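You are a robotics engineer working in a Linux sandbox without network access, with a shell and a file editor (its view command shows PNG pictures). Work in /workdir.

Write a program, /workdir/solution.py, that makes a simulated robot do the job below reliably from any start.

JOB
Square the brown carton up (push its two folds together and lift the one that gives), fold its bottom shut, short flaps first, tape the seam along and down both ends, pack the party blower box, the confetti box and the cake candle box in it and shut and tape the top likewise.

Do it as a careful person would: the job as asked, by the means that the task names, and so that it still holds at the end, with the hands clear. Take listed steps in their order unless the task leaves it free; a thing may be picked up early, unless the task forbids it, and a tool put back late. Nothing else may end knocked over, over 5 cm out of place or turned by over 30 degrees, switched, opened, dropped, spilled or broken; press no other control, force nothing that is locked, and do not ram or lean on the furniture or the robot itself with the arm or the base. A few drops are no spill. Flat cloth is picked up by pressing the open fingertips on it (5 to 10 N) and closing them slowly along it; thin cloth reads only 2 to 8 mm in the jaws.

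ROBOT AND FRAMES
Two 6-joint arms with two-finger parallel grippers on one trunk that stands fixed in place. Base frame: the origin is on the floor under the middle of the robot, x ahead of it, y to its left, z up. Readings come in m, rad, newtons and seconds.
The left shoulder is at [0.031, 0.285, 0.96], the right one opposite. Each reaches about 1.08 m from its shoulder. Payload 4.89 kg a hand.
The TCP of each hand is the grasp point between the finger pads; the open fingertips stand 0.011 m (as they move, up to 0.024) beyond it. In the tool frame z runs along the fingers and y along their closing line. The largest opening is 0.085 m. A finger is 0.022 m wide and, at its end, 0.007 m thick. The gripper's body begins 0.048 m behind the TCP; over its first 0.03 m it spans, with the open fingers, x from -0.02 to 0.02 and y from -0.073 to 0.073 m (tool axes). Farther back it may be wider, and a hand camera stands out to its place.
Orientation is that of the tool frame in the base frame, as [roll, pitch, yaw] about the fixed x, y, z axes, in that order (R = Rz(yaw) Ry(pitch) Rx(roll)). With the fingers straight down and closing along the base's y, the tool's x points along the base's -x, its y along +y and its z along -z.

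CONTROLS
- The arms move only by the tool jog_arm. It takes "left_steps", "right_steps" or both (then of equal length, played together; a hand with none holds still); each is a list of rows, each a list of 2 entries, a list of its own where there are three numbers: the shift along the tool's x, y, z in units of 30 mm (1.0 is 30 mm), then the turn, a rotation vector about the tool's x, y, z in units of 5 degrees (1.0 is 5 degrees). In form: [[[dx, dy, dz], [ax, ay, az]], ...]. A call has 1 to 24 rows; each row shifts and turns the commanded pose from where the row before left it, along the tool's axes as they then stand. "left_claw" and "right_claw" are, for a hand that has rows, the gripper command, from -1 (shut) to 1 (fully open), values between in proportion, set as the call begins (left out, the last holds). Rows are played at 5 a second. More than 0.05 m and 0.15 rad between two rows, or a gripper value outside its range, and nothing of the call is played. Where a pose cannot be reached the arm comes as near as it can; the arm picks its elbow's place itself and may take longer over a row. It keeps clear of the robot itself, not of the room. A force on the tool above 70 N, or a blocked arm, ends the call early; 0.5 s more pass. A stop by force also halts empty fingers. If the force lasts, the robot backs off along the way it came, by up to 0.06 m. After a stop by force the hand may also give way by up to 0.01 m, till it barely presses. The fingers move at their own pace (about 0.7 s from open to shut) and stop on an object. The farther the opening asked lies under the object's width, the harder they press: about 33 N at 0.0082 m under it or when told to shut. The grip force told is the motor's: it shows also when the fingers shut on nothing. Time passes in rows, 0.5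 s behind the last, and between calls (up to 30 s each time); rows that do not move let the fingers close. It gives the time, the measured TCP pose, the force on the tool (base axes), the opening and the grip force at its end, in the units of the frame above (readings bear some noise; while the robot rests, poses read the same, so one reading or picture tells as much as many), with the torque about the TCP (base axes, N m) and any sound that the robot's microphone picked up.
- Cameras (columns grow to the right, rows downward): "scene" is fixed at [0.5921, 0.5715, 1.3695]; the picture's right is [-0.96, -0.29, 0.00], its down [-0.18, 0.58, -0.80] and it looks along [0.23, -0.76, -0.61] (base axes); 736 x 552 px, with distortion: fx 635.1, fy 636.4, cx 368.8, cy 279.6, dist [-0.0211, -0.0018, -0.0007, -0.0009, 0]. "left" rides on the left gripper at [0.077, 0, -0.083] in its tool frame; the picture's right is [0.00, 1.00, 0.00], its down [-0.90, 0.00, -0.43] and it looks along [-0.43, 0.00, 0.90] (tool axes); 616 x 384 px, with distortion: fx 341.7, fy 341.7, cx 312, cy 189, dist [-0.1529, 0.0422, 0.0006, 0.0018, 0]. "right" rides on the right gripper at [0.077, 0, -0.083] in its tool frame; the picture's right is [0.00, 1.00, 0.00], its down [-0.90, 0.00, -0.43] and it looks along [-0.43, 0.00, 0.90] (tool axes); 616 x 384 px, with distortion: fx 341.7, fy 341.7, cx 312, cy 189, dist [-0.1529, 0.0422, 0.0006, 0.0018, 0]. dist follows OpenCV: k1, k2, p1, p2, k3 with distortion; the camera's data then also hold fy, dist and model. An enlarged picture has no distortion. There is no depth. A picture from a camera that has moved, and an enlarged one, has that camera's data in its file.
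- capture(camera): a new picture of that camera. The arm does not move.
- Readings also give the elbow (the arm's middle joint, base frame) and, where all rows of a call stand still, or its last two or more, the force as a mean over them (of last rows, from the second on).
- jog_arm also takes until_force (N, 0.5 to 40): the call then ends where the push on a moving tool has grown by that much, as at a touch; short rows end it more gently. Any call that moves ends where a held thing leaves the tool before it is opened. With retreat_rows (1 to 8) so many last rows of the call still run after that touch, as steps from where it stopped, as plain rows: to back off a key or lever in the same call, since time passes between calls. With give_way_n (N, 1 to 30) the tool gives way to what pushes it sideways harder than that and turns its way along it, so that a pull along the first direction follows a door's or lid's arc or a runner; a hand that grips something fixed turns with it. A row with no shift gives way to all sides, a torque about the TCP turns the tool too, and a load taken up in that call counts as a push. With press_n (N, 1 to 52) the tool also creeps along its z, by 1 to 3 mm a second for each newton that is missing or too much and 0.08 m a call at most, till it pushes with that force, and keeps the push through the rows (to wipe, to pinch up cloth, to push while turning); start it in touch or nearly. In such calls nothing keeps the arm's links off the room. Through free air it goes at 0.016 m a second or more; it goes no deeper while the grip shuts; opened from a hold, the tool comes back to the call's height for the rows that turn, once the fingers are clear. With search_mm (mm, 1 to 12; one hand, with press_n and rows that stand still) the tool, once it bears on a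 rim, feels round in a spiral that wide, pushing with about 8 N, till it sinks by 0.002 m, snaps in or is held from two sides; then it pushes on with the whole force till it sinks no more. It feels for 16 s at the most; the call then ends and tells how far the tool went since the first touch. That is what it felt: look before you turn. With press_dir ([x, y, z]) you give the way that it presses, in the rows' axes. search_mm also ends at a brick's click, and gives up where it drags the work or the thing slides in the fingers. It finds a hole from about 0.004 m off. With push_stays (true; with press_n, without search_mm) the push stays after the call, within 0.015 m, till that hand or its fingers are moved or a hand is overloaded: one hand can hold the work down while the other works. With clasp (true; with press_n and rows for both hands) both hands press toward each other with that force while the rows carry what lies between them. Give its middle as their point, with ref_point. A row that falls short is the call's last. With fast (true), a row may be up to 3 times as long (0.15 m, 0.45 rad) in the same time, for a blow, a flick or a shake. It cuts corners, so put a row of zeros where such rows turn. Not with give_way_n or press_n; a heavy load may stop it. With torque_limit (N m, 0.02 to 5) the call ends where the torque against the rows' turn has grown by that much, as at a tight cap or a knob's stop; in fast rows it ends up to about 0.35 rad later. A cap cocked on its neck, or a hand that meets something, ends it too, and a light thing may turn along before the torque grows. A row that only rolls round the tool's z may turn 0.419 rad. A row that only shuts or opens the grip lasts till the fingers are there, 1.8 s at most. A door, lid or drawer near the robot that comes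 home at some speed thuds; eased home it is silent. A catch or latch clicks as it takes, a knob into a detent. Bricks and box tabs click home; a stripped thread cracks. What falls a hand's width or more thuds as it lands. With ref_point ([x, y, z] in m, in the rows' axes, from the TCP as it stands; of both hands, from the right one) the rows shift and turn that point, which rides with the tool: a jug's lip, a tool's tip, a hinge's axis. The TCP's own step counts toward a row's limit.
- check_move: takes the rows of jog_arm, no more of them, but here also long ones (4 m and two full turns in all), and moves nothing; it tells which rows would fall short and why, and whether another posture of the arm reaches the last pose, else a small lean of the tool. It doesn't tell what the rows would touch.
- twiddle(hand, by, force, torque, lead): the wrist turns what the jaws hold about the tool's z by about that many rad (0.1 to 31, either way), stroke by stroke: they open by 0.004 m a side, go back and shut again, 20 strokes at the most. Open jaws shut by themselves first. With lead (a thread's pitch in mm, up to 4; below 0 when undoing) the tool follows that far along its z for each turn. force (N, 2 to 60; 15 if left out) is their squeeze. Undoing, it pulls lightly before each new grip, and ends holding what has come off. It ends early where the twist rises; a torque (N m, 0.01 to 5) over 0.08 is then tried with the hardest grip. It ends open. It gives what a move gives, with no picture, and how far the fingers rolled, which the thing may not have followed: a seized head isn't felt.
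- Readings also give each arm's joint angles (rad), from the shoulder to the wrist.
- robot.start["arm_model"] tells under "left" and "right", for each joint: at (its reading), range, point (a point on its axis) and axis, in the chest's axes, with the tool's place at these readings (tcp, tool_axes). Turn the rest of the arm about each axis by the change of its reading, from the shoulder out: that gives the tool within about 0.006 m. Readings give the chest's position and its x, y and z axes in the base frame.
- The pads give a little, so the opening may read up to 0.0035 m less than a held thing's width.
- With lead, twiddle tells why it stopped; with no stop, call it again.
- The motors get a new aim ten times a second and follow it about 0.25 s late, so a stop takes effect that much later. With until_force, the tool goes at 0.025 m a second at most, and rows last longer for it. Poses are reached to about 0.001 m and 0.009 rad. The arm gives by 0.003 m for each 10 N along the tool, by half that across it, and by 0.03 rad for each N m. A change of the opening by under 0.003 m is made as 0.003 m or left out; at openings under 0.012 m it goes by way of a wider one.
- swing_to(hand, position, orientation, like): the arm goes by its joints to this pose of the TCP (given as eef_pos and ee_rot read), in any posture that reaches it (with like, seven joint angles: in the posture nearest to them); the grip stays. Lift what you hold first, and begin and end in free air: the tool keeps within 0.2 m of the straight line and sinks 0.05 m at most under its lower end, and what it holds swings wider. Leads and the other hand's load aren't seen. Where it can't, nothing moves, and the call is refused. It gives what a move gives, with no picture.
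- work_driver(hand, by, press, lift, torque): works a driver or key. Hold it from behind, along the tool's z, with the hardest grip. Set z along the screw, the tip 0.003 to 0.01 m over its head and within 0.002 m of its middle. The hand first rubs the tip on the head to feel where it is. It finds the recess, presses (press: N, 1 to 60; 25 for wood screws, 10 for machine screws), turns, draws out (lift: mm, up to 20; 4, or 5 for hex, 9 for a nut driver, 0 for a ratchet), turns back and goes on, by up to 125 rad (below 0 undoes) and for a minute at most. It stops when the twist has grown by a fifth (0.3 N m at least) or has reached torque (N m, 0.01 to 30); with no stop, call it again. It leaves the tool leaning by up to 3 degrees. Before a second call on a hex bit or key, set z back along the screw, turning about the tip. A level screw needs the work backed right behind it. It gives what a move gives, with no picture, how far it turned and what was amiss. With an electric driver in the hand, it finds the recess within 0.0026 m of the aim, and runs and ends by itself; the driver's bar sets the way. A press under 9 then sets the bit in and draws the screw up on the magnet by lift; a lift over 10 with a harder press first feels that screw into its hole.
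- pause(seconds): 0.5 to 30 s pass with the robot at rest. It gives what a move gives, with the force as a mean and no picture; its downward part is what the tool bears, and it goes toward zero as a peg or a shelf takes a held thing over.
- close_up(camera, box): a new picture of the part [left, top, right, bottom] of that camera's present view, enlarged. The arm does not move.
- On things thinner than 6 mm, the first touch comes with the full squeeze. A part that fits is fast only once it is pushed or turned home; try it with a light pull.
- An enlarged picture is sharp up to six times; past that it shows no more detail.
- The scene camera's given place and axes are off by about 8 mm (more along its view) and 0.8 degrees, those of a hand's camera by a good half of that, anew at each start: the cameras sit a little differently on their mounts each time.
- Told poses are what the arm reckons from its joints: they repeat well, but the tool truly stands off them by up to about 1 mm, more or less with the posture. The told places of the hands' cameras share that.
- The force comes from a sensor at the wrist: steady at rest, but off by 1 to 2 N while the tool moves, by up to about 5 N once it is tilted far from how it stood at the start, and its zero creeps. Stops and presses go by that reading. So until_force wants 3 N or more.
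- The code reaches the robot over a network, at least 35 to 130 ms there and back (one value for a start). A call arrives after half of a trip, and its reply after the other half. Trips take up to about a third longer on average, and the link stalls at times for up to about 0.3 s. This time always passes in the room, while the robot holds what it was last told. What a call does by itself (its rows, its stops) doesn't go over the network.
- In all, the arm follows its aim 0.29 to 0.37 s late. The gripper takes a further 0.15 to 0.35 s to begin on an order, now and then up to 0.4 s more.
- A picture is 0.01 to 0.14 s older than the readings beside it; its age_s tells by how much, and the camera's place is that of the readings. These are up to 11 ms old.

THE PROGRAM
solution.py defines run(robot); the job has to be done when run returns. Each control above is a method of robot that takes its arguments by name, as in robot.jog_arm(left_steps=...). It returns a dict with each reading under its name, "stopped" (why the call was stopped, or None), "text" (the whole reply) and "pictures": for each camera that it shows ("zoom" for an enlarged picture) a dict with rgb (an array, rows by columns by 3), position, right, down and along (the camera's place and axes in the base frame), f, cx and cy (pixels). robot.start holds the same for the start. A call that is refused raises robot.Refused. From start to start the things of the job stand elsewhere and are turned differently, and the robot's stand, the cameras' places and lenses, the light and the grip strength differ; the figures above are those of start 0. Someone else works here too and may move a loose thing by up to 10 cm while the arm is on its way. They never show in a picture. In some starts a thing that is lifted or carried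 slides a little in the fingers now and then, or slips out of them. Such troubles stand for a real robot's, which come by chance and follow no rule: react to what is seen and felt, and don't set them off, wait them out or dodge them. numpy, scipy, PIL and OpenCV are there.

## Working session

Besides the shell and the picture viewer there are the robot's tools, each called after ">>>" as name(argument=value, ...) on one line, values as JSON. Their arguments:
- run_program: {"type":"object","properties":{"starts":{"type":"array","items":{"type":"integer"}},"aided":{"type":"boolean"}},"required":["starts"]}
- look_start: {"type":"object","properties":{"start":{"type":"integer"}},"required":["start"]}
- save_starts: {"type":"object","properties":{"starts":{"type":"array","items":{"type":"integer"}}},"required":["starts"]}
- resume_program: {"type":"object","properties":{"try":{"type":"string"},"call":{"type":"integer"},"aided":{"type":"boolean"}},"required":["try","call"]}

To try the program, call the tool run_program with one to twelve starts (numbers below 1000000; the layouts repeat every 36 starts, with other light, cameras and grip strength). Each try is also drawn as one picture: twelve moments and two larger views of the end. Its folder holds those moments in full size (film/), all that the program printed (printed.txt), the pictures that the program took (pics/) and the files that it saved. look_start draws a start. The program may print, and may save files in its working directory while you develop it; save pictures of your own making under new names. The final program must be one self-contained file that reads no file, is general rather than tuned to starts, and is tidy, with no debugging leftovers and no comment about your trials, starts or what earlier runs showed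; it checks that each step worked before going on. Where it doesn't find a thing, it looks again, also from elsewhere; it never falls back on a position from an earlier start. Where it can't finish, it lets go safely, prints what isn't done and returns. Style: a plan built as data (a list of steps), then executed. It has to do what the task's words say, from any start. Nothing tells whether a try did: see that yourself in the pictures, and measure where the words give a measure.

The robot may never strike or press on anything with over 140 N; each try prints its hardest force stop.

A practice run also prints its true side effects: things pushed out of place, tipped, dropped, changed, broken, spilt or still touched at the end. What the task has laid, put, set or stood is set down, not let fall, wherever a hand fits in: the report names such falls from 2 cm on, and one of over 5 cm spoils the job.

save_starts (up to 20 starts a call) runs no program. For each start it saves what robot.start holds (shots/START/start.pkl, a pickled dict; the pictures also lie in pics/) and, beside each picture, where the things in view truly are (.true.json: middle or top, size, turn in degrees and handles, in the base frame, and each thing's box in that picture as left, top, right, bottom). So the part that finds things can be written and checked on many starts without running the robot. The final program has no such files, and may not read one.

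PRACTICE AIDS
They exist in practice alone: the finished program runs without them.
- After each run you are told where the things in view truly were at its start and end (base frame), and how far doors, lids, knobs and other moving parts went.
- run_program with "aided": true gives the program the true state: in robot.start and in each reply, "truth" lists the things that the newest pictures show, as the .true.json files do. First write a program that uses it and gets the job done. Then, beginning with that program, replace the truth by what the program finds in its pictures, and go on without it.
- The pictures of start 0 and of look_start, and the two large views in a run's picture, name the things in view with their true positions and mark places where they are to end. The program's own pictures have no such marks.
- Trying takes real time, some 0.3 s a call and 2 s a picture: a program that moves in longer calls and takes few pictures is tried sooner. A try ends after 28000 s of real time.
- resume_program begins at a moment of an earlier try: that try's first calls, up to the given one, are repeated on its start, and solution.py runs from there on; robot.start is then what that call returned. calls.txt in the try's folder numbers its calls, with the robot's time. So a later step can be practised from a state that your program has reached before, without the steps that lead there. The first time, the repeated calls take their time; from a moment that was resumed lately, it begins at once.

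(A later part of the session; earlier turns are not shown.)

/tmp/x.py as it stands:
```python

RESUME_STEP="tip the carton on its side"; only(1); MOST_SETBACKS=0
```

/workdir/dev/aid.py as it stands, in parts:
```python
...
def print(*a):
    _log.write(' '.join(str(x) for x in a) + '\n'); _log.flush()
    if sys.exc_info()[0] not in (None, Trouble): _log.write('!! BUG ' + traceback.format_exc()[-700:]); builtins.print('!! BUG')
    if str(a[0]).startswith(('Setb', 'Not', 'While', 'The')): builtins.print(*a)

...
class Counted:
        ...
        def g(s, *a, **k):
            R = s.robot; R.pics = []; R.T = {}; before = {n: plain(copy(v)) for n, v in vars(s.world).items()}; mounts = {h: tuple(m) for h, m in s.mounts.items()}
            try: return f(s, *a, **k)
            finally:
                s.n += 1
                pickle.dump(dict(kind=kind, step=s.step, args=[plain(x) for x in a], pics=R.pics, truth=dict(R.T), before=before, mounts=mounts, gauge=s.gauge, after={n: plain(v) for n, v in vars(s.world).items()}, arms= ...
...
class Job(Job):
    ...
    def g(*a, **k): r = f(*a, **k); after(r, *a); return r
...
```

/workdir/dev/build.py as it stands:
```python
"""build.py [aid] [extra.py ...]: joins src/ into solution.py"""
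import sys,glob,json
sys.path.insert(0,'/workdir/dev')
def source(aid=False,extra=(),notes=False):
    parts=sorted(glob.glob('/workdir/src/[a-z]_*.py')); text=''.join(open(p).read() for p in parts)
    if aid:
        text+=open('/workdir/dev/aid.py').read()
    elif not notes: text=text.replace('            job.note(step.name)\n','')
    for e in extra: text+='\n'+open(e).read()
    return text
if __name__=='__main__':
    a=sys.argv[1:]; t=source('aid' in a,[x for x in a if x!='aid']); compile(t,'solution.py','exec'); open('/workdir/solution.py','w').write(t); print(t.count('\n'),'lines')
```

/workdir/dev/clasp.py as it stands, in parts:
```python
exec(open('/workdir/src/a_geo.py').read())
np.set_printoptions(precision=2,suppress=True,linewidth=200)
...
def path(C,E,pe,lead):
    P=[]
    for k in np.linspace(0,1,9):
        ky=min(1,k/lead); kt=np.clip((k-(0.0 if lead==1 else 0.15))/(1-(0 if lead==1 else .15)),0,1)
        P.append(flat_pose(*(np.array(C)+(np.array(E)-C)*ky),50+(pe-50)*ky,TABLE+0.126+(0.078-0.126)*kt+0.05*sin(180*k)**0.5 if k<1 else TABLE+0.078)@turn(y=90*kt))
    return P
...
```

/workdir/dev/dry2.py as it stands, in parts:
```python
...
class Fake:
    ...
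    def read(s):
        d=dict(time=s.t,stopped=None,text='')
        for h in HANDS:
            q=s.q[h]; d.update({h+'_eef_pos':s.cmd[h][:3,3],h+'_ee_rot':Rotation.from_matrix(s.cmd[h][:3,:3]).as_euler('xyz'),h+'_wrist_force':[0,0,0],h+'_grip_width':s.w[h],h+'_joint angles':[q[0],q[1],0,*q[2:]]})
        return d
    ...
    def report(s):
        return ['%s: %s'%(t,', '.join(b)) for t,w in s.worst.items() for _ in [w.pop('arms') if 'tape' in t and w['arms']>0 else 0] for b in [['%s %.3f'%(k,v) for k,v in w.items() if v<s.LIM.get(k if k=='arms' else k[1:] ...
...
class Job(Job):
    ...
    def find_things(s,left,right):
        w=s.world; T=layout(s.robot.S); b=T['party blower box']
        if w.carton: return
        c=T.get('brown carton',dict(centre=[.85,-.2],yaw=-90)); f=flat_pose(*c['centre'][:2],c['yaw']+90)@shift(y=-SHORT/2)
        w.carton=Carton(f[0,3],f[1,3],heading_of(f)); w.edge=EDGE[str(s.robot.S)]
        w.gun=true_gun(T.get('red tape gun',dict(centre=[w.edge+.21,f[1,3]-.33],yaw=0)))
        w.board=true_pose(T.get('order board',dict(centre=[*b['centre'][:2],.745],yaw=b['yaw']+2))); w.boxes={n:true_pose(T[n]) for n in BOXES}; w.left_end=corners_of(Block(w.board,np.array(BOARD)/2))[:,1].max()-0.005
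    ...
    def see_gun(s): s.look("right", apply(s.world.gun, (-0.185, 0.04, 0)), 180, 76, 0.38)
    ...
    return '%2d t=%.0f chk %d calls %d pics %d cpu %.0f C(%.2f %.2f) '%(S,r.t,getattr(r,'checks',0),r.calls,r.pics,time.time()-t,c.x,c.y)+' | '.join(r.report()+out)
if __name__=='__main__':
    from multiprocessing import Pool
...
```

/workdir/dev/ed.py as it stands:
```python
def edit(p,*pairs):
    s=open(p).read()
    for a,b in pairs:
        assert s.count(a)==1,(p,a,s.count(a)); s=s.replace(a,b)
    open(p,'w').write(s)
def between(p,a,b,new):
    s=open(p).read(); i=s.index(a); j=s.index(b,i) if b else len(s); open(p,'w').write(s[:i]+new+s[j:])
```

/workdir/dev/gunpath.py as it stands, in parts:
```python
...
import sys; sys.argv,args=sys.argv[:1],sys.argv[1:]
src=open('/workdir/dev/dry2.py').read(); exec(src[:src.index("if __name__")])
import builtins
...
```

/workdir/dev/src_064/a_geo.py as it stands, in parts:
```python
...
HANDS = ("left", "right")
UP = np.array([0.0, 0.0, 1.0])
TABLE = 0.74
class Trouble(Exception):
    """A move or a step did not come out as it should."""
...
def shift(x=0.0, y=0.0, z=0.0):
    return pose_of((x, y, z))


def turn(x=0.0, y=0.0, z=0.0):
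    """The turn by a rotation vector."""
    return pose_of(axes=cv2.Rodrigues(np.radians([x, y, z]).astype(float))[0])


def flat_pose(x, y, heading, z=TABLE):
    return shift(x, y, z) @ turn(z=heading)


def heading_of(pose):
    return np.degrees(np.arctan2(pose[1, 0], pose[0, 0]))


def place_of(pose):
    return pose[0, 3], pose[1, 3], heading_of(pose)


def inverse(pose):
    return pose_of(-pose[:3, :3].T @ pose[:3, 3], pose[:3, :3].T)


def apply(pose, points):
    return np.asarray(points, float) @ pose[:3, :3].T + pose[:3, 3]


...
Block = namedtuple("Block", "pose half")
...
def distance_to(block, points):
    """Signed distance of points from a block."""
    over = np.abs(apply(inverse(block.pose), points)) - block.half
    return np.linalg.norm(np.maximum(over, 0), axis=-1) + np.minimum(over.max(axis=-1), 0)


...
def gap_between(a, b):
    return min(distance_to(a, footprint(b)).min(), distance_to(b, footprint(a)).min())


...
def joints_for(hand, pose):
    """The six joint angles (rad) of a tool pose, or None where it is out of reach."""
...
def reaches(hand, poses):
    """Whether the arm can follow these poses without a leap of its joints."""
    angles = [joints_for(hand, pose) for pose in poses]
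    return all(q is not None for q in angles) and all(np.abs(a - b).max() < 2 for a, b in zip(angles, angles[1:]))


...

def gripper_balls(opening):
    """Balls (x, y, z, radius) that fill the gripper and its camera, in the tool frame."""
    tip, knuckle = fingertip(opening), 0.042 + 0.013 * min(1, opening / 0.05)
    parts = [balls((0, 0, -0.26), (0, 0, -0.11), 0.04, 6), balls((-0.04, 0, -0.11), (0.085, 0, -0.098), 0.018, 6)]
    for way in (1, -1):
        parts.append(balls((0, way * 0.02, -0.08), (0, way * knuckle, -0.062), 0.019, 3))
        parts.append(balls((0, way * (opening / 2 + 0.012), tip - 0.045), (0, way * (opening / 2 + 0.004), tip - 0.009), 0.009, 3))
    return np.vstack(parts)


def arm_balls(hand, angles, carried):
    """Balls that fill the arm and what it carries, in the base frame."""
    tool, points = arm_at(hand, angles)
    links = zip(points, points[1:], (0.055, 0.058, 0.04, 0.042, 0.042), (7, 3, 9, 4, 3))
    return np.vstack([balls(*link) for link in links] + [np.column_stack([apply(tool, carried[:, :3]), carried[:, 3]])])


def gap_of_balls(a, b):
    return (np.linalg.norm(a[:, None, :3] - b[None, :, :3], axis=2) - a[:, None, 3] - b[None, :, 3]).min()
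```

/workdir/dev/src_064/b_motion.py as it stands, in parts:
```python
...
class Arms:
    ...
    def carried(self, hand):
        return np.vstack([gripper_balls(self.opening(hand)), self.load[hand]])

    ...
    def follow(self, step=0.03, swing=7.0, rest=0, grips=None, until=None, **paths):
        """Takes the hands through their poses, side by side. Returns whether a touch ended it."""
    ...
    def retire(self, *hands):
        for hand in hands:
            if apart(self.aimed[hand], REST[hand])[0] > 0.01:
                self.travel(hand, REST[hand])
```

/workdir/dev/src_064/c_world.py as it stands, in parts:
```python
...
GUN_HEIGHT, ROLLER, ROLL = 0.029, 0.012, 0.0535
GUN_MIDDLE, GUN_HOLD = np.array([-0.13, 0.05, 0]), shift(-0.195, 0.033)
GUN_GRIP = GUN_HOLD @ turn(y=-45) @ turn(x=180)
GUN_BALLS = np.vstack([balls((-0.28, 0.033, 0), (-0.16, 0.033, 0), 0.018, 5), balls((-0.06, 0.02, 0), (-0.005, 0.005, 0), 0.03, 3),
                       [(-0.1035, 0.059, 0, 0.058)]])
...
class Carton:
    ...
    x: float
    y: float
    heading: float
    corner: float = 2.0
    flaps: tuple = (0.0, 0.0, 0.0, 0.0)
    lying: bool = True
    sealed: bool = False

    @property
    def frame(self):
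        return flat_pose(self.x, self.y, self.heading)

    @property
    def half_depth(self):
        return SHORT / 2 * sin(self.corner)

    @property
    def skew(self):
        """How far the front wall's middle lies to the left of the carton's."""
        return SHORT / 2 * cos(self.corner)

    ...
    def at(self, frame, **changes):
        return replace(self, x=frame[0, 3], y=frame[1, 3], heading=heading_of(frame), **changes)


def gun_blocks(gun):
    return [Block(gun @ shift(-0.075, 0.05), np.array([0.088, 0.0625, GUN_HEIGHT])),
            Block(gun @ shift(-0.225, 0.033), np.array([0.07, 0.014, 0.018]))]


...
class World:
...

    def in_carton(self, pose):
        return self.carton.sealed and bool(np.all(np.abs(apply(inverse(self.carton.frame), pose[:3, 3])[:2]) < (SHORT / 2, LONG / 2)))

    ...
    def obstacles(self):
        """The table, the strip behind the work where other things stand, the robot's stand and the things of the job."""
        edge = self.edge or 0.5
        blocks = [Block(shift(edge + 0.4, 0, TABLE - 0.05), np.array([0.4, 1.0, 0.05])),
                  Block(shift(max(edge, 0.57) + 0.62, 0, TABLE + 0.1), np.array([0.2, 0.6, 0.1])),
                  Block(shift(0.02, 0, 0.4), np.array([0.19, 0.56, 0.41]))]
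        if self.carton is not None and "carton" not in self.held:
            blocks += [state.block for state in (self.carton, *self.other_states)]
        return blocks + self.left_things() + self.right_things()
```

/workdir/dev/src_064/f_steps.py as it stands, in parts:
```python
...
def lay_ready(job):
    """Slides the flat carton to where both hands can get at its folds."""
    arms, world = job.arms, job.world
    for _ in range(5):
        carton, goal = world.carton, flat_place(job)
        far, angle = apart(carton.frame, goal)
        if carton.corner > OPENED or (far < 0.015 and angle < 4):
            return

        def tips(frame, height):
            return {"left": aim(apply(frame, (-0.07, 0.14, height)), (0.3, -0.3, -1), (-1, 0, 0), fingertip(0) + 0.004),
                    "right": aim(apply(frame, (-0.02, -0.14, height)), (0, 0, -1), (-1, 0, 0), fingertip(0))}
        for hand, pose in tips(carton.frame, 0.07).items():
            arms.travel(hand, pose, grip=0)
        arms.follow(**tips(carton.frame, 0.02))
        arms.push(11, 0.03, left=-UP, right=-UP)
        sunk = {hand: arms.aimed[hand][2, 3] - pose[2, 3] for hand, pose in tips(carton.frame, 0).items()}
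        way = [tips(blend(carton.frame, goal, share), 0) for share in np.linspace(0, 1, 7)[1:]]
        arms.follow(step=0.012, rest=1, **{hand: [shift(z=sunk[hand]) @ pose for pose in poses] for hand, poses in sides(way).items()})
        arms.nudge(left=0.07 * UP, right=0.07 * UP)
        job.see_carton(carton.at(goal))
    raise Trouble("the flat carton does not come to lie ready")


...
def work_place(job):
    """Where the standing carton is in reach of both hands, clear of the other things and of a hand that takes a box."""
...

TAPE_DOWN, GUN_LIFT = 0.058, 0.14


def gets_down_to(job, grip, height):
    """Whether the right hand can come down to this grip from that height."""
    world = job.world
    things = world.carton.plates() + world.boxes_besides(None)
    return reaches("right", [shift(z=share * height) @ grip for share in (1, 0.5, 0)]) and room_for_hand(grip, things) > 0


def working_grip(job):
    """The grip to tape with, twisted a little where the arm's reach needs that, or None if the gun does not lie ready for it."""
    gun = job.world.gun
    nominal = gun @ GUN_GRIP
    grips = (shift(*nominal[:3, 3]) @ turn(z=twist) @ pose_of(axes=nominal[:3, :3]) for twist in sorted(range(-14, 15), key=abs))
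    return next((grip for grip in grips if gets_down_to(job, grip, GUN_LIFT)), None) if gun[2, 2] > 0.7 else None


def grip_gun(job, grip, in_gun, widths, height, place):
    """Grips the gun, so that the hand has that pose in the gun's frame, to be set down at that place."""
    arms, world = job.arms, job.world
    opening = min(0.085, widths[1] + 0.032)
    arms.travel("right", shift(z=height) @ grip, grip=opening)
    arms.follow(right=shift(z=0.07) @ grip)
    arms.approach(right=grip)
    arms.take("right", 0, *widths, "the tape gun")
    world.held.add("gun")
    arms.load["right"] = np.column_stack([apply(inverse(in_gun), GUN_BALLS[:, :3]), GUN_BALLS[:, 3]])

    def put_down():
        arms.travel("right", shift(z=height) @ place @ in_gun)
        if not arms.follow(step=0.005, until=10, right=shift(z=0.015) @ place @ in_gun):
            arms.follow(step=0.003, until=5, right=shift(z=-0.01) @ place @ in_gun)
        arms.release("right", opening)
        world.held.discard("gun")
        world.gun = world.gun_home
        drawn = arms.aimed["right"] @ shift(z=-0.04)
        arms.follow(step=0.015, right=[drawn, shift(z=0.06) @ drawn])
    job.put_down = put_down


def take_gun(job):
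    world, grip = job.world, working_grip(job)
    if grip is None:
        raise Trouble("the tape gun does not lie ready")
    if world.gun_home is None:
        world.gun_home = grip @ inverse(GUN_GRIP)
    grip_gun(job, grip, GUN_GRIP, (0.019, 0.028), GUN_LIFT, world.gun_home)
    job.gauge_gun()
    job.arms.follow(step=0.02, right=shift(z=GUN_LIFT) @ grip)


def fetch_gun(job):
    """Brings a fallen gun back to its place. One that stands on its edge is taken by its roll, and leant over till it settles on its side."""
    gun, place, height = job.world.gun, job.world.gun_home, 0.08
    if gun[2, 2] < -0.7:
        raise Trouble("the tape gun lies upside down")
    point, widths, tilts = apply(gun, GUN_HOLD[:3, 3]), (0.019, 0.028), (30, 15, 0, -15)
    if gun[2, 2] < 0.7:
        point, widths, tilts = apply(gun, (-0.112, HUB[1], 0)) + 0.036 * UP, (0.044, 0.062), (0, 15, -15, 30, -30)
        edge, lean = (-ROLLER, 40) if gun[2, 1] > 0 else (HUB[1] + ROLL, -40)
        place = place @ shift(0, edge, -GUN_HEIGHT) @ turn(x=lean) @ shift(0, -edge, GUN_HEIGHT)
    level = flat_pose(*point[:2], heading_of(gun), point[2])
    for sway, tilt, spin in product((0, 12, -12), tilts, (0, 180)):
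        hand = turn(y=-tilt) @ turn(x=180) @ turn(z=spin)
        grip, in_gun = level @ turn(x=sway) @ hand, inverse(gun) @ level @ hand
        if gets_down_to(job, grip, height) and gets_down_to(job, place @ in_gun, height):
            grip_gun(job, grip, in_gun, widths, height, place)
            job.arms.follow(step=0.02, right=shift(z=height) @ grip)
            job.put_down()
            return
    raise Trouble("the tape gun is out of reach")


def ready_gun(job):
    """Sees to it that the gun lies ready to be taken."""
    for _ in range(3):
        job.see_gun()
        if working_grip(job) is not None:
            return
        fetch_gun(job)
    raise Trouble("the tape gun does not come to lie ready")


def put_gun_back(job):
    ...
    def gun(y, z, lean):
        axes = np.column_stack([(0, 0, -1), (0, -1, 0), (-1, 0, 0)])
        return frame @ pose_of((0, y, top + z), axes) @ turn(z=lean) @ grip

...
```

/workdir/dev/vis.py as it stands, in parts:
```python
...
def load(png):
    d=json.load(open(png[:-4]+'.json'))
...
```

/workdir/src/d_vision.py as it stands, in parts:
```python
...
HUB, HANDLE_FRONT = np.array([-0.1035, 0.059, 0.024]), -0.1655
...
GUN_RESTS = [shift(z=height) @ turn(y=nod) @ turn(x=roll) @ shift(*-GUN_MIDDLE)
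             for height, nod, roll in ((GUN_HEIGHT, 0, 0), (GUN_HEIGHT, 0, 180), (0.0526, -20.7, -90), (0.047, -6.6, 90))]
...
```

```bash
cd /workdir; export OMP_NUM_THREADS=1 OPENBLAS_NUM_THREADS=1; python3 - <<'E'
import sys; sys.path.insert(0,'dev')
from ed import *
edit('src/f_steps.py',
('TAPE_DOWN, GUN_LIFT = 0.058, 0.14\n','TAPE_DOWN, GUN_LIFT = 0.058, 0.14\nHANDLE_WIDTHS, ROLL_WIDTHS = (0.019, 0.028), (0.044, 0.062)\n'),
('''        world.gun = world.gun_home
        drawn = arms.aimed["right"] @ shift(z=-0.04)''','''        world.gun = place
        drawn = arms.aimed["right"] @ shift(z=-0.055)'''),
('(0.019, 0.028), GUN_LIFT','HANDLE_WIDTHS, GUN_LIFT'),
('''    for _ in range(3):
        job.see_gun()''','''    for _ in range(5):
        job.see_gun()'''))
between('src/f_steps.py','def fetch_gun','def ready_gun','''def righting(gun):
    """Where to grip a fallen gun, how wide it is there, and how to set it down, reckoned from lying on its side.

    One that lies upside down is stood on its roll. One that stands on its edge is leant over till it settles on its side.
    """
    if gun[2, 2] > 0.7:
        return apply(gun, GUN_HOLD[:3, 3]), HANDLE_WIDTHS, np.eye(4)
    if gun[2, 2] < -0.7:
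        stood = shift(0, HUB[1], -GUN_HEIGHT) @ turn(x=-103) @ shift(0, -HUB[1] - ROLL, -HUB[2])
        return apply(gun @ GUN_HOLD, (-0.025, 0, 0)), HANDLE_WIDTHS, stood
    edge, lean = (-ROLLER, 40) if gun[2, 1] > 0 else (HUB[1] + ROLL, -40)
    leant = shift(0, edge, -GUN_HEIGHT) @ turn(x=lean) @ shift(0, -edge, GUN_HEIGHT)
    return apply(gun, (-0.112, HUB[1], 0)) + 0.036 * UP, ROLL_WIDTHS, leant


def fetch_gun(job):
    """Brings a fallen gun a stage nearer to lying on its side at its place."""
    world, height, body = job.world, 0.08, gripper_balls(0.06, fingers=False)
    point, widths, stage = righting(world.gun)
    level = flat_pose(*point[:2], heading_of(world.gun), point[2])
    places = [shift(x=-nearer) @ world.gun_home @ shift(*GUN_MIDDLE) @ turn(z=turned) @ shift(*-GUN_MIDDLE)
              for turned, nearer in product(sorted(range(-180, 180, 20), key=abs), (0, 0.07))]
    places = [place for place in places if min(gap_between(block, world.carton.block) for block in gun_blocks(place)) > 0.02] or places[:1]

    def free(grip):
        if not gets_down_to(job, grip, height):
            return False
        arm = arm_balls("right", joints_for("right", grip), body)
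        return (distance_to(world.table, arm[:, :3]) - arm[:, 3]).min() > 0.015
    for sway, place, tilt, spin in product((0, 12, -12, 24, -24), places, (15, 30, 0, -15, -30, 45, -45), (0, 180)):
        hand = turn(y=-tilt) @ turn(x=180) @ turn(z=spin)
        grip, in_gun = level @ turn(x=sway) @ hand, inverse(world.gun) @ level @ hand
        if gap_of_balls(moved_balls(in_gun, body), GUN_BALLS) > -0.005 and free(grip) and free(place @ stage @ in_gun):
            grip_gun(job, grip, in_gun, widths, height, place @ stage)
            job.arms.follow(step=0.02, right=shift(z=height) @ grip)
            job.put_down()
            job.survey()
            return
    raise Trouble("the tape gun is out of reach")


''')
edit('src/f_steps.py',('np.column_stack([apply(inverse(in_gun), GUN_BALLS[:, :3]), GUN_BALLS[:, 3]])','moved_balls(inverse(in_gun), GUN_BALLS)'))
edit('src/a_geo.py',
('''def gripper_balls(opening):''','''def moved_balls(pose, some):
    return np.column_stack([apply(pose, some[:, :3]), some[:, 3]])


def gripper_balls(opening, fingers=True):'''),
('''0.009, 3))
    return''','''0.009, 3 * fingers))
    return'''),
('[np.column_stack([apply(tool, carried[:, :3]), carried[:, 3]])]','[moved_balls(tool, carried)]'))
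edit('src/c_world.py',
('''    def in_carton(self''','''    @property
    def table(self):
        return Block(shift((self.edge or 0.5) + 0.4, 0, TABLE - 0.05), np.array([0.4, 1.0, 0.05]))

    def in_carton(self'''),
('''        edge = self.edge or 0.5
        blocks = [Block(shift(edge + 0.4, 0, TABLE - 0.05), np.array([0.4, 1.0, 0.05])),
                  Block(shift(max(edge, 0.57) + 0.62,''','''        blocks = [self.table, Block(shift(max(self.edge or 0.5, 0.57) + 0.62,'''))
E
cat > dev/gunsim.py <<'E'
"""gunsim.py: random fallen guns, righted on the kinematic stand-in"""
import sys; sys.argv,args=sys.argv[:1],sys.argv[1:]
src=open('/workdir/dev/dry2.py').read(); exec(src[:src.index("if __name__")])
import builtins
def settle(g):
    m=g@shift(*GUN_MIDDLE)
    if g[2,2]>0.7: return flat_pose(*place_of(m))@GUN_RESTS[0]
    return flat_pose(*place_of(m))@GUN_RESTS[2]
def case(k):
    R=np.random.default_rng(k); S=k%36; r=Fake(S); r.S=S; j=Job(r); j.find_things(0,0); w=j.world; r.tag='tape'
    w.carton=replace(w.carton,corner=90.,lying=False,flaps=(45.,90.,45.,90.),sealed=True); w.carton=w.carton.at(work_place(j)); w.gun_home=w.gun
    while True:
        rest=R.integers(4); w.gun=flat_pose(R.uniform(w.edge+0.06,1.0),R.uniform(-0.68,-0.3),R.uniform(-180,180))@GUN_RESTS[rest]
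        if min(gap_between(b,w.carton.block) for b in gun_blocks(flat_pose(*place_of(w.gun@shift(*GUN_MIDDLE)))@GUN_RESTS[0]))>0: break
    first=np.round(place_of(w.gun@shift(*GUN_MIDDLE)),2); n=[0]
    def survey(): n[0]+=1; w.gun=settle(w.gun); j.arms.retire(*HANDS)
    j.survey=survey; j.arms.take=lambda h,*a:(r.w.update({h:0.022}),j.arms.holding.update({h:('gun',0)})); t=time.time()
    try: j.arms.retire(*HANDS); ready_gun(j); put_gun_back(j); out='ok'
    except Trouble as e: out=str(e)
    bad=[x for x in r.report() if 'tab' in x or 'ik' in x or 'own' in x or 'jump' in x]
    return out,'%d rest %d %s fetches %d cpu %.0f %s %s'%(k,rest,first,n[0],time.time()-t,out,bad) if out!='ok' or bad or time.time()-t>15 else ''
if __name__=='__main__':
    from multiprocessing import Pool
    with Pool(2) as P: Rs=P.map(case,range(int(args[0])))
    builtins.print('\n'.join([r[1] for r in Rs if r[1]][:30])); builtins.print(Counter(r[0] for r in Rs))
E
time python3 dev/gunsim.py 120 2>&1 | cut -c1-170
```

```text
1 rest 1 [  0.98  -0.63 161.51] fetches 0 cpu 1 the tape gun is out of reach []
12 rest 2 [   0.98   -0.61 -115.46] fetches 1 cpu 0 the right hand cannot reach where it has to go []
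19 rest 2 [   0.97   -0.58 -158.38] fetches 1 cpu 0 ok ['tape: relb 0.274, rfar -0.096, rgun 0.003, rik -1.000, rik@ -14.000']
21 rest 1 [   0.86   -0.41 -147.92] fetches 2 cpu 0 ok ['tape: relb 0.261, rfar -0.012, rik -1.000, rik@ -27.000']
24 rest 1 [ 0.79 -0.46  2.3 ] fetches 2 cpu 0 ok ['tape: relb 0.224, rik -1.000, rik@ -26.000']
25 rest 2 [  0.64  -0.6  -47.51] fetches 1 cpu 0 ok ['tape: relb 0.294, rik -1.000, rik@ -15.000']
28 rest 2 [   0.96   -0.39 -168.41] fetches 1 cpu 0 ok ['tape: relb 0.241, rfar -0.113, rgun 0.006, rik -1.000, rik@ -12.000']
31 rest 2 [ 0.66 -0.42 -9.88] fetches 1 cpu 0 ok ['tape: relb 0.285, rik -1.000, rik@ -12.000']
33 rest 1 [ 0.87 -0.54 92.29] fetches 2 cpu 0 ok ['tape: relb 0.275, rik -1.000, rik@ -25.000']
34 rest 0 [ 0.96 -0.59 54.38] fetches 0 cpu 0 the right hand cannot reach where it has to go []
35 rest 1 [  0.67  -0.68 -16.82] fetches 2 cpu 0 ok ['tape: relb 0.228, rik -1.000, rik@ -26.000']
38 rest 1 [  0.98  -0.66 120.63] fetches 2 cpu 1 ok ['tape: relb 0.252, rik -1.000, rik@ -13.000']
43 rest 2 [  0.66  -0.67 122.12] fetches 1 cpu 0 ok ['tape: relb 0.264, rik -1.000, rik@ -13.000']
44 rest 2 [  0.8   -0.53 168.91] fetches 1 cpu 0 ok ['tape: relb 0.272, rik -1.000, rik@ -14.000']
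48 rest 0 [ 0.85 -0.48 70.02] fetches 0 cpu 0 the right hand cannot reach where it has to go []
52 rest 3 [   0.85   -0.48 -177.7 ] fetches 1 cpu 0 ok ['tape: relb 0.272, rfar -0.013, rik -1.000, rik@ -14.000']
55 rest 3 [  0.95  -0.6  -97.17] fetches 1 cpu 1 ok ['tape: rfar -0.013, rik -1.000, rik@ -15.000']
57 rest 2 [  0.78  -0.62 -25.48] fetches 1 cpu 0 ok ['tape: relb 0.261, rik -1.000, rik@ -13.000']
61 rest 1 [ 0.92 -0.42 75.3 ] fetches 2 cpu 0 ok ['tape: relb 0.294, rik -1.000, rik@ -26.000']
64 rest 2 [  0.83  -0.66 -65.32] fetches 1 cpu 0 ok ['tape: relb 0.230, rik -1.000, rik@ -14.000']
68 rest 1 [ 0.95 -0.42 45.45] fetches 2 cpu 0 ok ['tape: relb 0.300, rfar -0.031, rik -1.000, rik@ -26.000']
69 rest 2 [ 0.84 -0.37 16.07] fetches 1 cpu 0 ok ['tape: relb 0.275, rik -1.000, rik@ -13.000']
70 rest 2 [  0.91  -0.56 167.48] fetches 1 cpu 0 the right hand cannot reach where it has to go []
73 rest 3 [  0.75  -0.58 174.66] fetches 1 cpu 0 ok ['tape: rik -1.000, rik@ -14.000']
78 rest 2 [  0.97  -0.48 121.37] fetches 1 cpu 0 ok ['tape: rfar -0.034, rgun 0.003, rik -1.000, rik@ -13.000']
82 rest 2 [  0.95  -0.6  172.85] fetches 1 cpu 0 ok ['tape: relb 0.254, rfar -0.013, rgun 0.006, rik -1.000, rik@ -12.000']
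84 rest 2 [  0.96  -0.4  138.22] fetches 1 cpu 0 the right hand cannot reach where it has to go ['tape: relb 0.276, rfar -0.091, rgun 0.006, rik -1.000, rik@ -12.000']
103 rest 2 [  0.72  -0.61 129.66] fetches 1 cpu 0 ok ['tape: relb 0.285, rik -1.000, rik@ -12.000']
104 rest 2 [   0.89   -0.6  -134.85] fetches 1 cpu 0 ok ['tape: relb 0.300, rfar -0.010, rik -1.000, rik@ -14.000']
105 rest 1 [ 1.   -0.64  2.41] fetches 2 cpu 1 ok ['tape: relb 0.275, rfar -0.039, rik -1.000, rik@ -26.000']
Counter({'ok': 113, 'the right hand cannot reach where it has to go': 6, 'the tape gun is out of reach': 1})
real	0m26.730s
user	0m51.930s
sys	0m0.535s
```

```bash
cd /workdir; export OMP_NUM_THREADS=1 OPENBLAS_NUM_THREADS=1; python3 - <<'E'
import sys; sys.path.insert(0,'dev')
from ed import *
edit('src/f_steps.py',
('''        drawn = arms.aimed["right"] @ shift(z=-0.055)
        arms.follow(step=0.015, right=[drawn, shift(z=0.06) @ drawn])''','''        arms.follow(step=0.015, right=way_off(arms.aimed["right"]))'''),
('''def grip_gun(''','''def way_off(grip):
    """Back along the fingers, and then up."""
    return [grip @ shift(z=-0.055), shift(z=0.05) @ grip @ shift(z=-0.055)]


def grip_gun('''),
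('''        if not gets_down_to(job, grip, height):
            return False''','''        if not gets_down_to(job, grip, height) or not reaches("right", [shift(z=-0.01) @ grip, *way_off(grip)]):
            return False'''))
edit('dev/gunsim.py',('w.gun_home=w.gun\n','w.gun_home=working_grip(j)@inverse(GUN_GRIP)\n'))
E
time python3 dev/gunsim.py 240 2>&1 | cut -c1-170
```

```text
1 rest 1 [  0.98  -0.63 161.51] fetches 0 cpu 1 the tape gun is out of reach []
126 rest 1 [  0.98  -0.65 172.46] fetches 0 cpu 1 the tape gun is out of reach []
Counter({'ok': 238, 'the tape gun is out of reach': 2})
real	0m52.475s
user	1m42.922s
sys	0m0.795s
```

```bash
cd /workdir; export OMP_NUM_THREADS=1 OPENBLAS_NUM_THREADS=1; cat > dev/resume_look.py <<'E'
"""resume_look.py RUN START LOOK CALL [extra]: builds a solution.py that goes on with a survey, knowing what was known before that look"""
import sys,glob,pickle,base64
sys.path.insert(0,'/workdir/dev')
from build import source
d='/workdir/runs/%03d_start%s'%(int(sys.argv[1]),sys.argv[2]); L=pickle.load(open(d+'/look%02d.pkl'%int(sys.argv[3]),'rb'))
raw=pickle.dumps(dict(world=L['before'],job=dict(n=int(sys.argv[3])-1,mounts=L['mounts'])))
t=source(True,sys.argv[5:])+'\nRESUME=%r\n'%dict(calls=int(sys.argv[4]),step=L['step'],state=base64.b64encode(raw).decode(),skip=False)
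compile(t,'s','exec'); open('/workdir/solution.py','w').write(t); print(d.split('/')[-1],sys.argv[4],L['step'],L['kind'])
E
grep -A8 'call 130 stopped' runs/064_start1054/log.txt | cut -c1-120;  grep -A9 'call 406 stopped' runs/064_start1056/log.txt | cut -c1-120
echo 'RESUME_STEP="tape the bottom"; only(3); MOST_SETBACKS=2' > /tmp/x.py; python3 dev/resume_look.py 64 1054 12 135 dev/x_verbose.py /tmp/x.py
```

```text
   !! call 130 stopped in row 5 (right hand): the held thing left the tool; the commanded pose is now the measured one |
    ~ 130 tape_seam:1469 r [ 1.9 -1.6  0.5] [-3.  2. -0.] 0.0000 stopped in row 5 (right hand): the h 
Setback while trying to tape the bottom: the tape gun has slipped out of the fingers.
    ~ 131 back_off:394 l [ 0.3 -0.9 -0.8] [ 1. -0. -0.] 0.0488  
    ~ 132 back_off:394 r [ 2.5 -1.4  0.4] [-2.  3. -0.] 0.0000  
    ~ 133 travel:384 l [0.  0.6 0.9] [ 0. -1. -0.] 0.0488  
    ~ 134 travel:384 r [1.  0.4 0.5] [ 2.  1. -0.] 0.0000  
    ~ 135 travel:384 l [0.3 1.2 0.4] [ 1. -1. -0.] 0.0849  
    ~ 137 travel:384 l [-0.1  0.6  0.4] [-1. -1. -0.] 0.0849  
   !! call 406 stopped in row 5 (right hand): the held thing left the tool; the commanded pose is now the measured one |
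    ~ 406 travel:384 r [ 0.5  1.2 -1.5] [-2.  2.  0.] 0.0000 stopped in row 5 (right hand): the h 
Setback while trying to tape the top: the tape gun has slipped out of the fingers.
    ~ 407 back_off:394 l [ 2.3  1.9 -1.4] [ 3. -3.  0.] 0.0513  
    ~ 408 back_off:394 r [ 0.7  1.1 -1.3] [-2.  2.  0.] 0.0000  
    ~ 409 travel:384 l [ 0.3  0.6 -1.5] [ 0. -0.  0.] 0.0513  
    ~ 410 travel:384 r [ 0.7 -0.3 -0.2] [0. 1. 0.] 0.0000  
    ~ 411 travel:384 r [ 0.4 -0.2  0.3] [0. 0. 0.] 0.0000  
    ~ 412 travel:384 l [ 0.5  1.4 -0.4] [ 2. -1.  0.] 0.0853  
    ~ 414 travel:384 l [ 1.   0.3 -1. ] [ 1. -1. -0.] 0.0853  
064_start1054 135 tape the bottom survey
```

```bash
cd /workdir; python3 dev/resume_look.py 64 1054 12 134 dev/x_verbose.py /tmp/x.py
```

```text
064_start1054 134 tape the bottom survey
```

>>> resume_program(try="064_start1054", call=134, aided=true)

```text
start 1054: the program ran to its end; ended at 625 s after 127 calls; force stops 0; side effects: none; picture: runs/065_start1054/film.png
truly, at the start (base frame, m): brown carton middle [0.776, -0.15, 0.742], turned -88.0 degrees; party blower box middle [0.797, 0.16, 0.768], turned 42.0 degrees; brown carton inside top [0.731, -0.152, 0.818], turned -88.0 degrees; confetti box middle [0.732, 0.229, 0.767], turned 46.0 degrees; cake candle box middle [0.862, 0.091, 0.763], turned 42.0 degrees; brown carton back bottom flap middle [0.692, -0.303, 0.751], turned to 0.0 degrees (shut 90.0, open 0.0); brown carton back wall middle [0.781, -0.3, 0.751], turned to 178.0 degrees (shut 90.0, open 0.0); brown carton front bottom flap middle [0.687, -0.154, 0.742], turned to 0.0 degrees (shut 90.0, open 0.0); brown carton left bottom flap middle [0.69, -0.118, 0.748], turned to 0.0 degrees (shut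 90.0, open 0.0); order board middle [0.797, 0.16, 0.745], turned 43.0 degrees; brown carton back top flap middle [0.87, -0.297, 0.751], turned to 0.0 degrees (shut 90.0, open 0.0); brown carton left wall middle [0.775, -0.115, 0.748], turned to 2.0 degrees (shut 90.0, open 0.0); brown carton front top flap middle [0.865, -0.147, 0.742], turned to 0.0 degrees (shut 90.0, open 0.0); red tape gun middle [0.861, -0.544, 0.769], turned -5.0 degrees; brown carton left top flap middle [0.859, -0.112, 0.748], turned to 0.0 degrees (shut 90.0, open 0.0)
truly, at the end (base frame, m): brown carton middle [0.631, -0.251, 0.866], turned -39.0 degrees; party blower box middle [0.797, 0.16, 0.768], turned 42.0 degrees; brown carton inside top [0.679, -0.192, 0.911], turned -39.0 degrees; confetti box middle [0.732, 0.229, 0.767], turned 46.0 degrees; cake candle box middle [0.862, 0.091, 0.763], turned 42.0 degrees; brown carton left bottom flap middle [0.623, -0.148, 0.913], turned to 90.1 degrees (shut 90.0, open 0.0); brown carton left wall middle [0.595, -0.123, 0.866], turned to 87.8 degrees (shut 90.0, open 0.0); brown carton front bottom flap middle [0.655, -0.222, 0.917], turned to 90.3 degrees (shut 90.0, open 0.0); brown carton back bottom flap middle [0.708, -0.165, 0.917], turned to 90.3 degrees (shut 90.0, open 0.0); brown carton left top flap middle [0.594, -0.122, 0.782], turned to -0.9 degrees (shut 90.0, open 0.0); brown carton back wall middle [0.732, -0.136, 0.866], turned to 92.2 degrees (shut 90.0, open 0.0); brown carton right bottom flap middle [0.739, -0.239, 0.912], turned to 92.3 degrees (shut 90.0, open 0.0); brown carton front top flap middle [0.631, -0.251, 0.778], turned to 0.8 degrees (shut 90.0, open 0.0); brown carton back top flap middle [0.731,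 -0.137, 0.778], turned to 1.6 degrees (shut 90.0, open 0.0); brown carton right wall middle [0.768, -0.264, 0.866], turned to 87.8 degrees (shut 90.0, open 0.0); brown carton right top flap middle [0.768, -0.264, 0.782], turned to -0.2 degrees (shut 90.0, open 0.0)
truly, parts that move: brown carton back bottom flap turns from 90 (shut) to 0 (open) degrees: 0 at the start, -9.3 to 90.4 on the way, 90.3 at the end; brown carton back wall turns from 90 (shut) to 0 (open) degrees: 178 at the start, 45.1 to 178 on the way, 92.2 at the end; brown carton front bottom flap turns from 90 (shut) to 0 (open) degrees: 0 at the start, -1.5 to 90.4 on the way, 90.3 at the end; brown carton left bottom flap turns from 90 (shut) to 0 (open) degrees: 0 at the start, 0 to 158.4 on the way, 90.1 at the end; brown carton back top flap turns from 90 (shut) to 0 (open) degrees: 0 at the start, 0 to 2.6 on the way, 1.6 at the end; brown carton left wall turns from 90 (shut) to 0 (open) degrees: 2 at the start, 2 to 134.9 on the way, 87.8 at the end; brown carton front top flap turns from 90 (shut) to 0 (open) degrees: 0 at the start, 0 to 2.2 on the way, 0.8 at the end; brown carton left top flap turns from 90 (shut) to 0 (open) degrees: 0 at the start, -1 to 0 on the way, -0.9 at the end
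The carton is packed and taped.
```

```bash
cd /workdir; grep -v '^    ~' runs/065_start1054/log.txt | cut -c1-150; python3 dev/resume_look.py 64 1056 40 411 dev/x_verbose.py /tmp/x.py >/dev/null; sed -i 's/tape the bottom/tape the top/' /tmp/x.py; python3 dev/resume_look.py 64 1056 40 411 dev/x_verbose.py /tmp/x.py
```

```text
  carton (0.6758 -0.1934) h48.9 c88 f53 91 53 94  shares 0.71 0.80 moved [-0. 15.] err [-1.  1. -0. -0. -1.  2.  0.  2.]
   low match confetti box 0.00
  survey edge 0.578 gun [-29.2  52.2 116.3   2.6] tilt 90 up 0.0 party [-2.7 -3.4  0.5  0.9]  confe [-3.8 -1.4  0.   0.8]  cake  [-1.1 -7.   0.   0.2]
# tape the bottom t=362 call 152
  gun [-25.   46.1 116.3   0. ] tilt 90 up 0.0 match 0.79
   take the tape gun 0.058 22.4 [ 0.1 -1.1  0.8]
  carton (0.6761 -0.1932) h48.9 c88 f53 90 54 90  shares 0.81 moved [ 0. -0.] err [-0.  1.  0. -0. -0.  2.  0. -2.]
   low match gun 0.27
   low match gun 0.27
   low match confetti box 0.00
  survey edge 0.578 gun [-1.3 -3.6  0.  -0.9]  party [-4.5 -3.7  0.5  1.6]  confe [-3.  -2.   0.   1.5]  cake  [-2.3 -6.1  0.   1. ] 
  gun [ 1.4 -1.5  0.  -0.1]  match 0.85
  carton (0.6767 -0.1934) h49.2 c88 f90 90 91 90  shares 0.92 moved [ 0. -1.] err [ 0.  0.  0. -0.  0. -0.  1. -3.]
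  gun n o   t r u t h match 0.85
   take the tape gun 0.0221 22.5 [0.7 0.1 5.1]
  gauge front -1.4
   gun slid [ 0.1  0.  -4.3] 1.1 deg miss 0.12
   gun slid [ 0.5  0.  -3.4] 1.0 deg miss 0.11
   gun slid [0.6 0.  1.3] -0.6 deg miss 0.15
# put the tape gun back after the bottom t=572 call 242
  gun [ 1.4 -0.5  0.   0.1]  match 0.83
# check the bottom's tape t=604 call 252
  carton (0.6810 -0.1930) h50.9 c88 f89 90 91 89  shares 0.85 0.78 moved [ 3. -3.] err [ 0.  1.  0. -0. -1. -0.  1. -3.]
The carton is packed and taped.
064_start1056 411 tape the top survey
```

>>> resume_program(try="064_start1056", call=411, aided=true)

```text
start 1056: the program ran to its end; ended at 1353 s after 151 calls; force stops 0; side effects: none; picture: runs/066_start1056/film.png
truly, at the start (base frame, m): brown carton middle [0.826, -0.127, 0.742], turned -89.0 degrees; party blower box middle [0.788, 0.166, 0.768], turned 136.0 degrees; brown carton inside top [0.781, -0.128, 0.818], turned -89.0 degrees; confetti box middle [0.724, 0.096, 0.767], turned 140.0 degrees; cake candle box middle [0.852, 0.236, 0.763], turned 136.0 degrees; brown carton back bottom flap middle [0.74, -0.279, 0.751], turned to 0.0 degrees (shut 90.0, open 0.0); brown carton right bottom flap middle [0.745, -0.314, 0.744], turned to -0.0 degrees (shut 90.0, open 0.0); order board middle [0.788, 0.166, 0.745], turned 138.0 degrees; brown carton back wall middle [0.829, -0.277, 0.751], turned to 178.0 degrees (shut 90.0, open 0.0); brown carton front bottom flap middle [0.737, -0.129, 0.742], turned to 0.0 degrees (shut 90.0, open 0.0); brown carton right wall middle [0.83, -0.312, 0.744], turned to 2.0 degrees (shut 90.0, open 0.0); brown carton left bottom flap middle [0.74, -0.094, 0.748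], turned to 0.0 degrees (shut 90.0, open 0.0); brown carton left wall middle [0.825, -0.092, 0.748], turned to 2.0 degrees (shut 90.0, open 0.0); brown carton back top flap middle [0.918, -0.275, 0.751], turned to 0.0 degrees (shut 90.0, open 0.0); brown carton right top flap middle [0.915, -0.31, 0.744], turned to -0.0 degrees (shut 90.0, open 0.0)
truly, at the end (base frame, m): brown carton middle [0.735, -0.128, 0.792], turned -38.0 degrees; brown carton left top flap middle [0.633, -0.143, 0.839], turned to 90.0 degrees (shut 90.0, open 0.0); brown carton left wall middle [0.602, -0.121, 0.792], turned to 87.8 degrees (shut 90.0, open 0.0); brown carton front top flap middle [0.712, -0.158, 0.843], turned to 90.3 degrees (shut 90.0, open 0.0); brown carton back top flap middle [0.668, -0.222, 0.843], turned to 90.3 degrees (shut 90.0, open 0.0); brown carton back wall middle [0.645, -0.252, 0.792], turned to 92.2 degrees (shut 90.0, open 0.0); brown carton right top flap middle [0.747, -0.236, 0.839], turned to 90.0 degrees (shut 90.0, open 0.0); brown carton right wall middle [0.778, -0.259, 0.792], turned to 87.8 degrees (shut 90.0, open 0.0); order board middle [0.788, 0.166, 0.745], turned 138.0 degrees
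truly, parts that move: brown carton back bottom flap turns from 90 (shut) to 0 (open) degrees: 0 at the start, -9.6 to 90.4 on the way, 90 at the end; brown carton right bottom flap turns from 90 (shut) to 0 (open) degrees: -0 at the start, -0 to 172 on the way, 89.7 at the end; brown carton back wall turns from 90 (shut) to 0 (open) degrees: 178 at the start, 45 to 178 on the way, 92.2 at the end; brown carton front bottom flap turns from 90 (shut) to 0 (open) degrees: 0 at the start, -1 to 90.3 on the way, 90 at the end; brown carton right wall turns from 90 (shut) to 0 (open) degrees: 2 at the start, 2 to 135 on the way, 87.8 at the end; brown carton left bottom flap turns from 90 (shut) to 0 (open) degrees: 0 at the start, 0 to 159.2 on the way, 89.7 at the end; brown carton left wall turns from 90 (shut) to 0 (open) degrees: 2 at the start, 2 to 135 on the way, 87.8 at the end; brown carton back top flap turns from 90 (shut) to 0 (open) degrees: 0 at the start, -65.9 to 90.3 on the way, 90.3 at the end
Setback while trying to tape the top: the tape gun has slipped out of the fingers.
The carton is packed and taped.
```

```bash
cd /workdir; ls runs | tail -3; grep -v '^    ~' runs/066_start1056/log.txt | cut -c1-170; grep -n -B3 -A12 'slipped' runs/066_start1056/log.txt | grep '~' | cut -c1-130
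```

```text
064_start1062
065_start1054
066_start1056
  carton (0.6852 -0.1906) h50.5 c93 f55 93 57 90  shares 0.73 0.84 moved [ 1. 18.] err [0. 0. 0. 1. 2. 4. 4. 1.]
   low match gun 0.25
   low match gun 0.26
   low match gun 0.00
  survey edge 0.578 gun [  2.7 100.9   0.   -1. ] tilt 176 up -1.0
# tape the top t=1030 call 429
  gun [  0.7 102.4   0.   -0.2] tilt 176 up -1.0 match 0.78
   take the tape gun 0.0221 44.2 [ 0.3 -0.9  0.7]
  carton (0.6855 -0.1909) h50.6 c93 f56 93 57 93  shares 0.85 moved [-0. -0.] err [ 0. -0.  0.  0.  3.  4.  4.  4.]
   low match gun 0.00
   low match gun 0.26
   low match gun 0.00
  survey edge 0.578 gun [-22.9  51.5 116.3   1. ] tilt 90 up 0.0
  gun [-24.2  54.4 116.3   1.8] tilt 90 up 0.0 match 0.83
   take the tape gun 0.0575 43.0 [-0.4  1.1  0.3]
   !! call 468 stopped in row 4 (right hand): the held thing left the tool; the commanded pose is now the measured one |
Setback while trying to tape the top: the tape gun has slipped out of the fingers.
  carton (0.6854 -0.1906) h50.6 c93 f56 90 57 90  shares 0.84 moved [0. 0.] err [ 1. -0.  0.  0.  3.  1.  4.  1.]
   low match gun 0.00
   low match gun 0.00
   low match gun 0.00
  survey edge 0.578 gun [3.  1.7 0.  0.5] 
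# tape the top t=1181 call 488
  gun [2.4 5.8 0.  2. ]  match 0.87
  carton (0.6861 -0.1916) h50.5 c92 f92 90 90 90  shares 0.89 moved [-0. -1.] err [ 0. -1.  0.  0.  2. -0.  0.  0.]
  gun n o   t r u t h match 0.87
   take the tape gun 0.0221 43.5 [-1.6  0.7  4. ]
  gauge front -1.0
   gun slid [-1.   0.   0.3] -0.2 deg miss 0.10
   gun slid [-0.6  0.  -1.2] 0.1 deg miss 0.06
   gun slid [-0.7  0.  -0.4] -0.0 deg miss 0.08
# put the tape gun back after the top t=1303 call 544
  gun [2.7 2.4 0.  0.6]  match 0.85
# check the top's tape t=1331 call 553
  carton (0.6901 -0.1900) h51.8 c92 f92 88 89 90  shares 0.82 0.65 moved [ 4. -2.] err [ 0. -0. -0.  0.  2. -2. -2.  0.]
The carton is packed and taped.
56-    ~ 468 fetch_gun:1438 r [-0.4  0.2 -0.7] [0. 1. 0.] 0.0469 stopped in row 4 (right hand): the h 
58-    ~ 469 back_off:398 l [ 1.4  0.9 -0.5] [2. 0. 0.] 0.0853  
59-    ~ 470 back_off:398 r [-0.3  0.2 -0.2] [0. 0. 0.] 0.0000  
60-    ~ 471 travel:388 r [ 0.5 -0.3  0.3] [0. 1. 0.] 0.0000  
61-    ~ 472 travel:388 l [ 0.9  0.8 -0.9] [ 2.  0. -0.] 0.0853  
62-    ~ 474 travel:388 l [ 0.7  0.6 -0.9] [ 0. -1.  0.] 0.0853  
63-    ~ 476 travel:388 l [ 0.8  0.6 -0.5] [1. 1. 0.] 0.0853  
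64-    ~ 477 travel:388 l [ 0.4  1.  -0.1] [1. 0. 0.] 0.0853  
65-    ~ 479 travel:388 l [ 0.8  0.6 -0.4] [1. 0. 0.] 0.0853  
66-    ~ 480 travel:388 r [-0.2  0.1  0.2] [-0. -0.  0.] 0.0853  
67-    ~ 482 travel:388 r [-0.  -0.1  0.5] [-0. -0.  0.] 0.0853  
68-    ~ 484 travel:388 r [-0.3 -0.5  0.3] [-0. -1.  0.] 0.0853  
69-    ~ 486 travel:388 r [ 0.1 -0.2  0.3] [0. 0. 0.] 0.0853  
```

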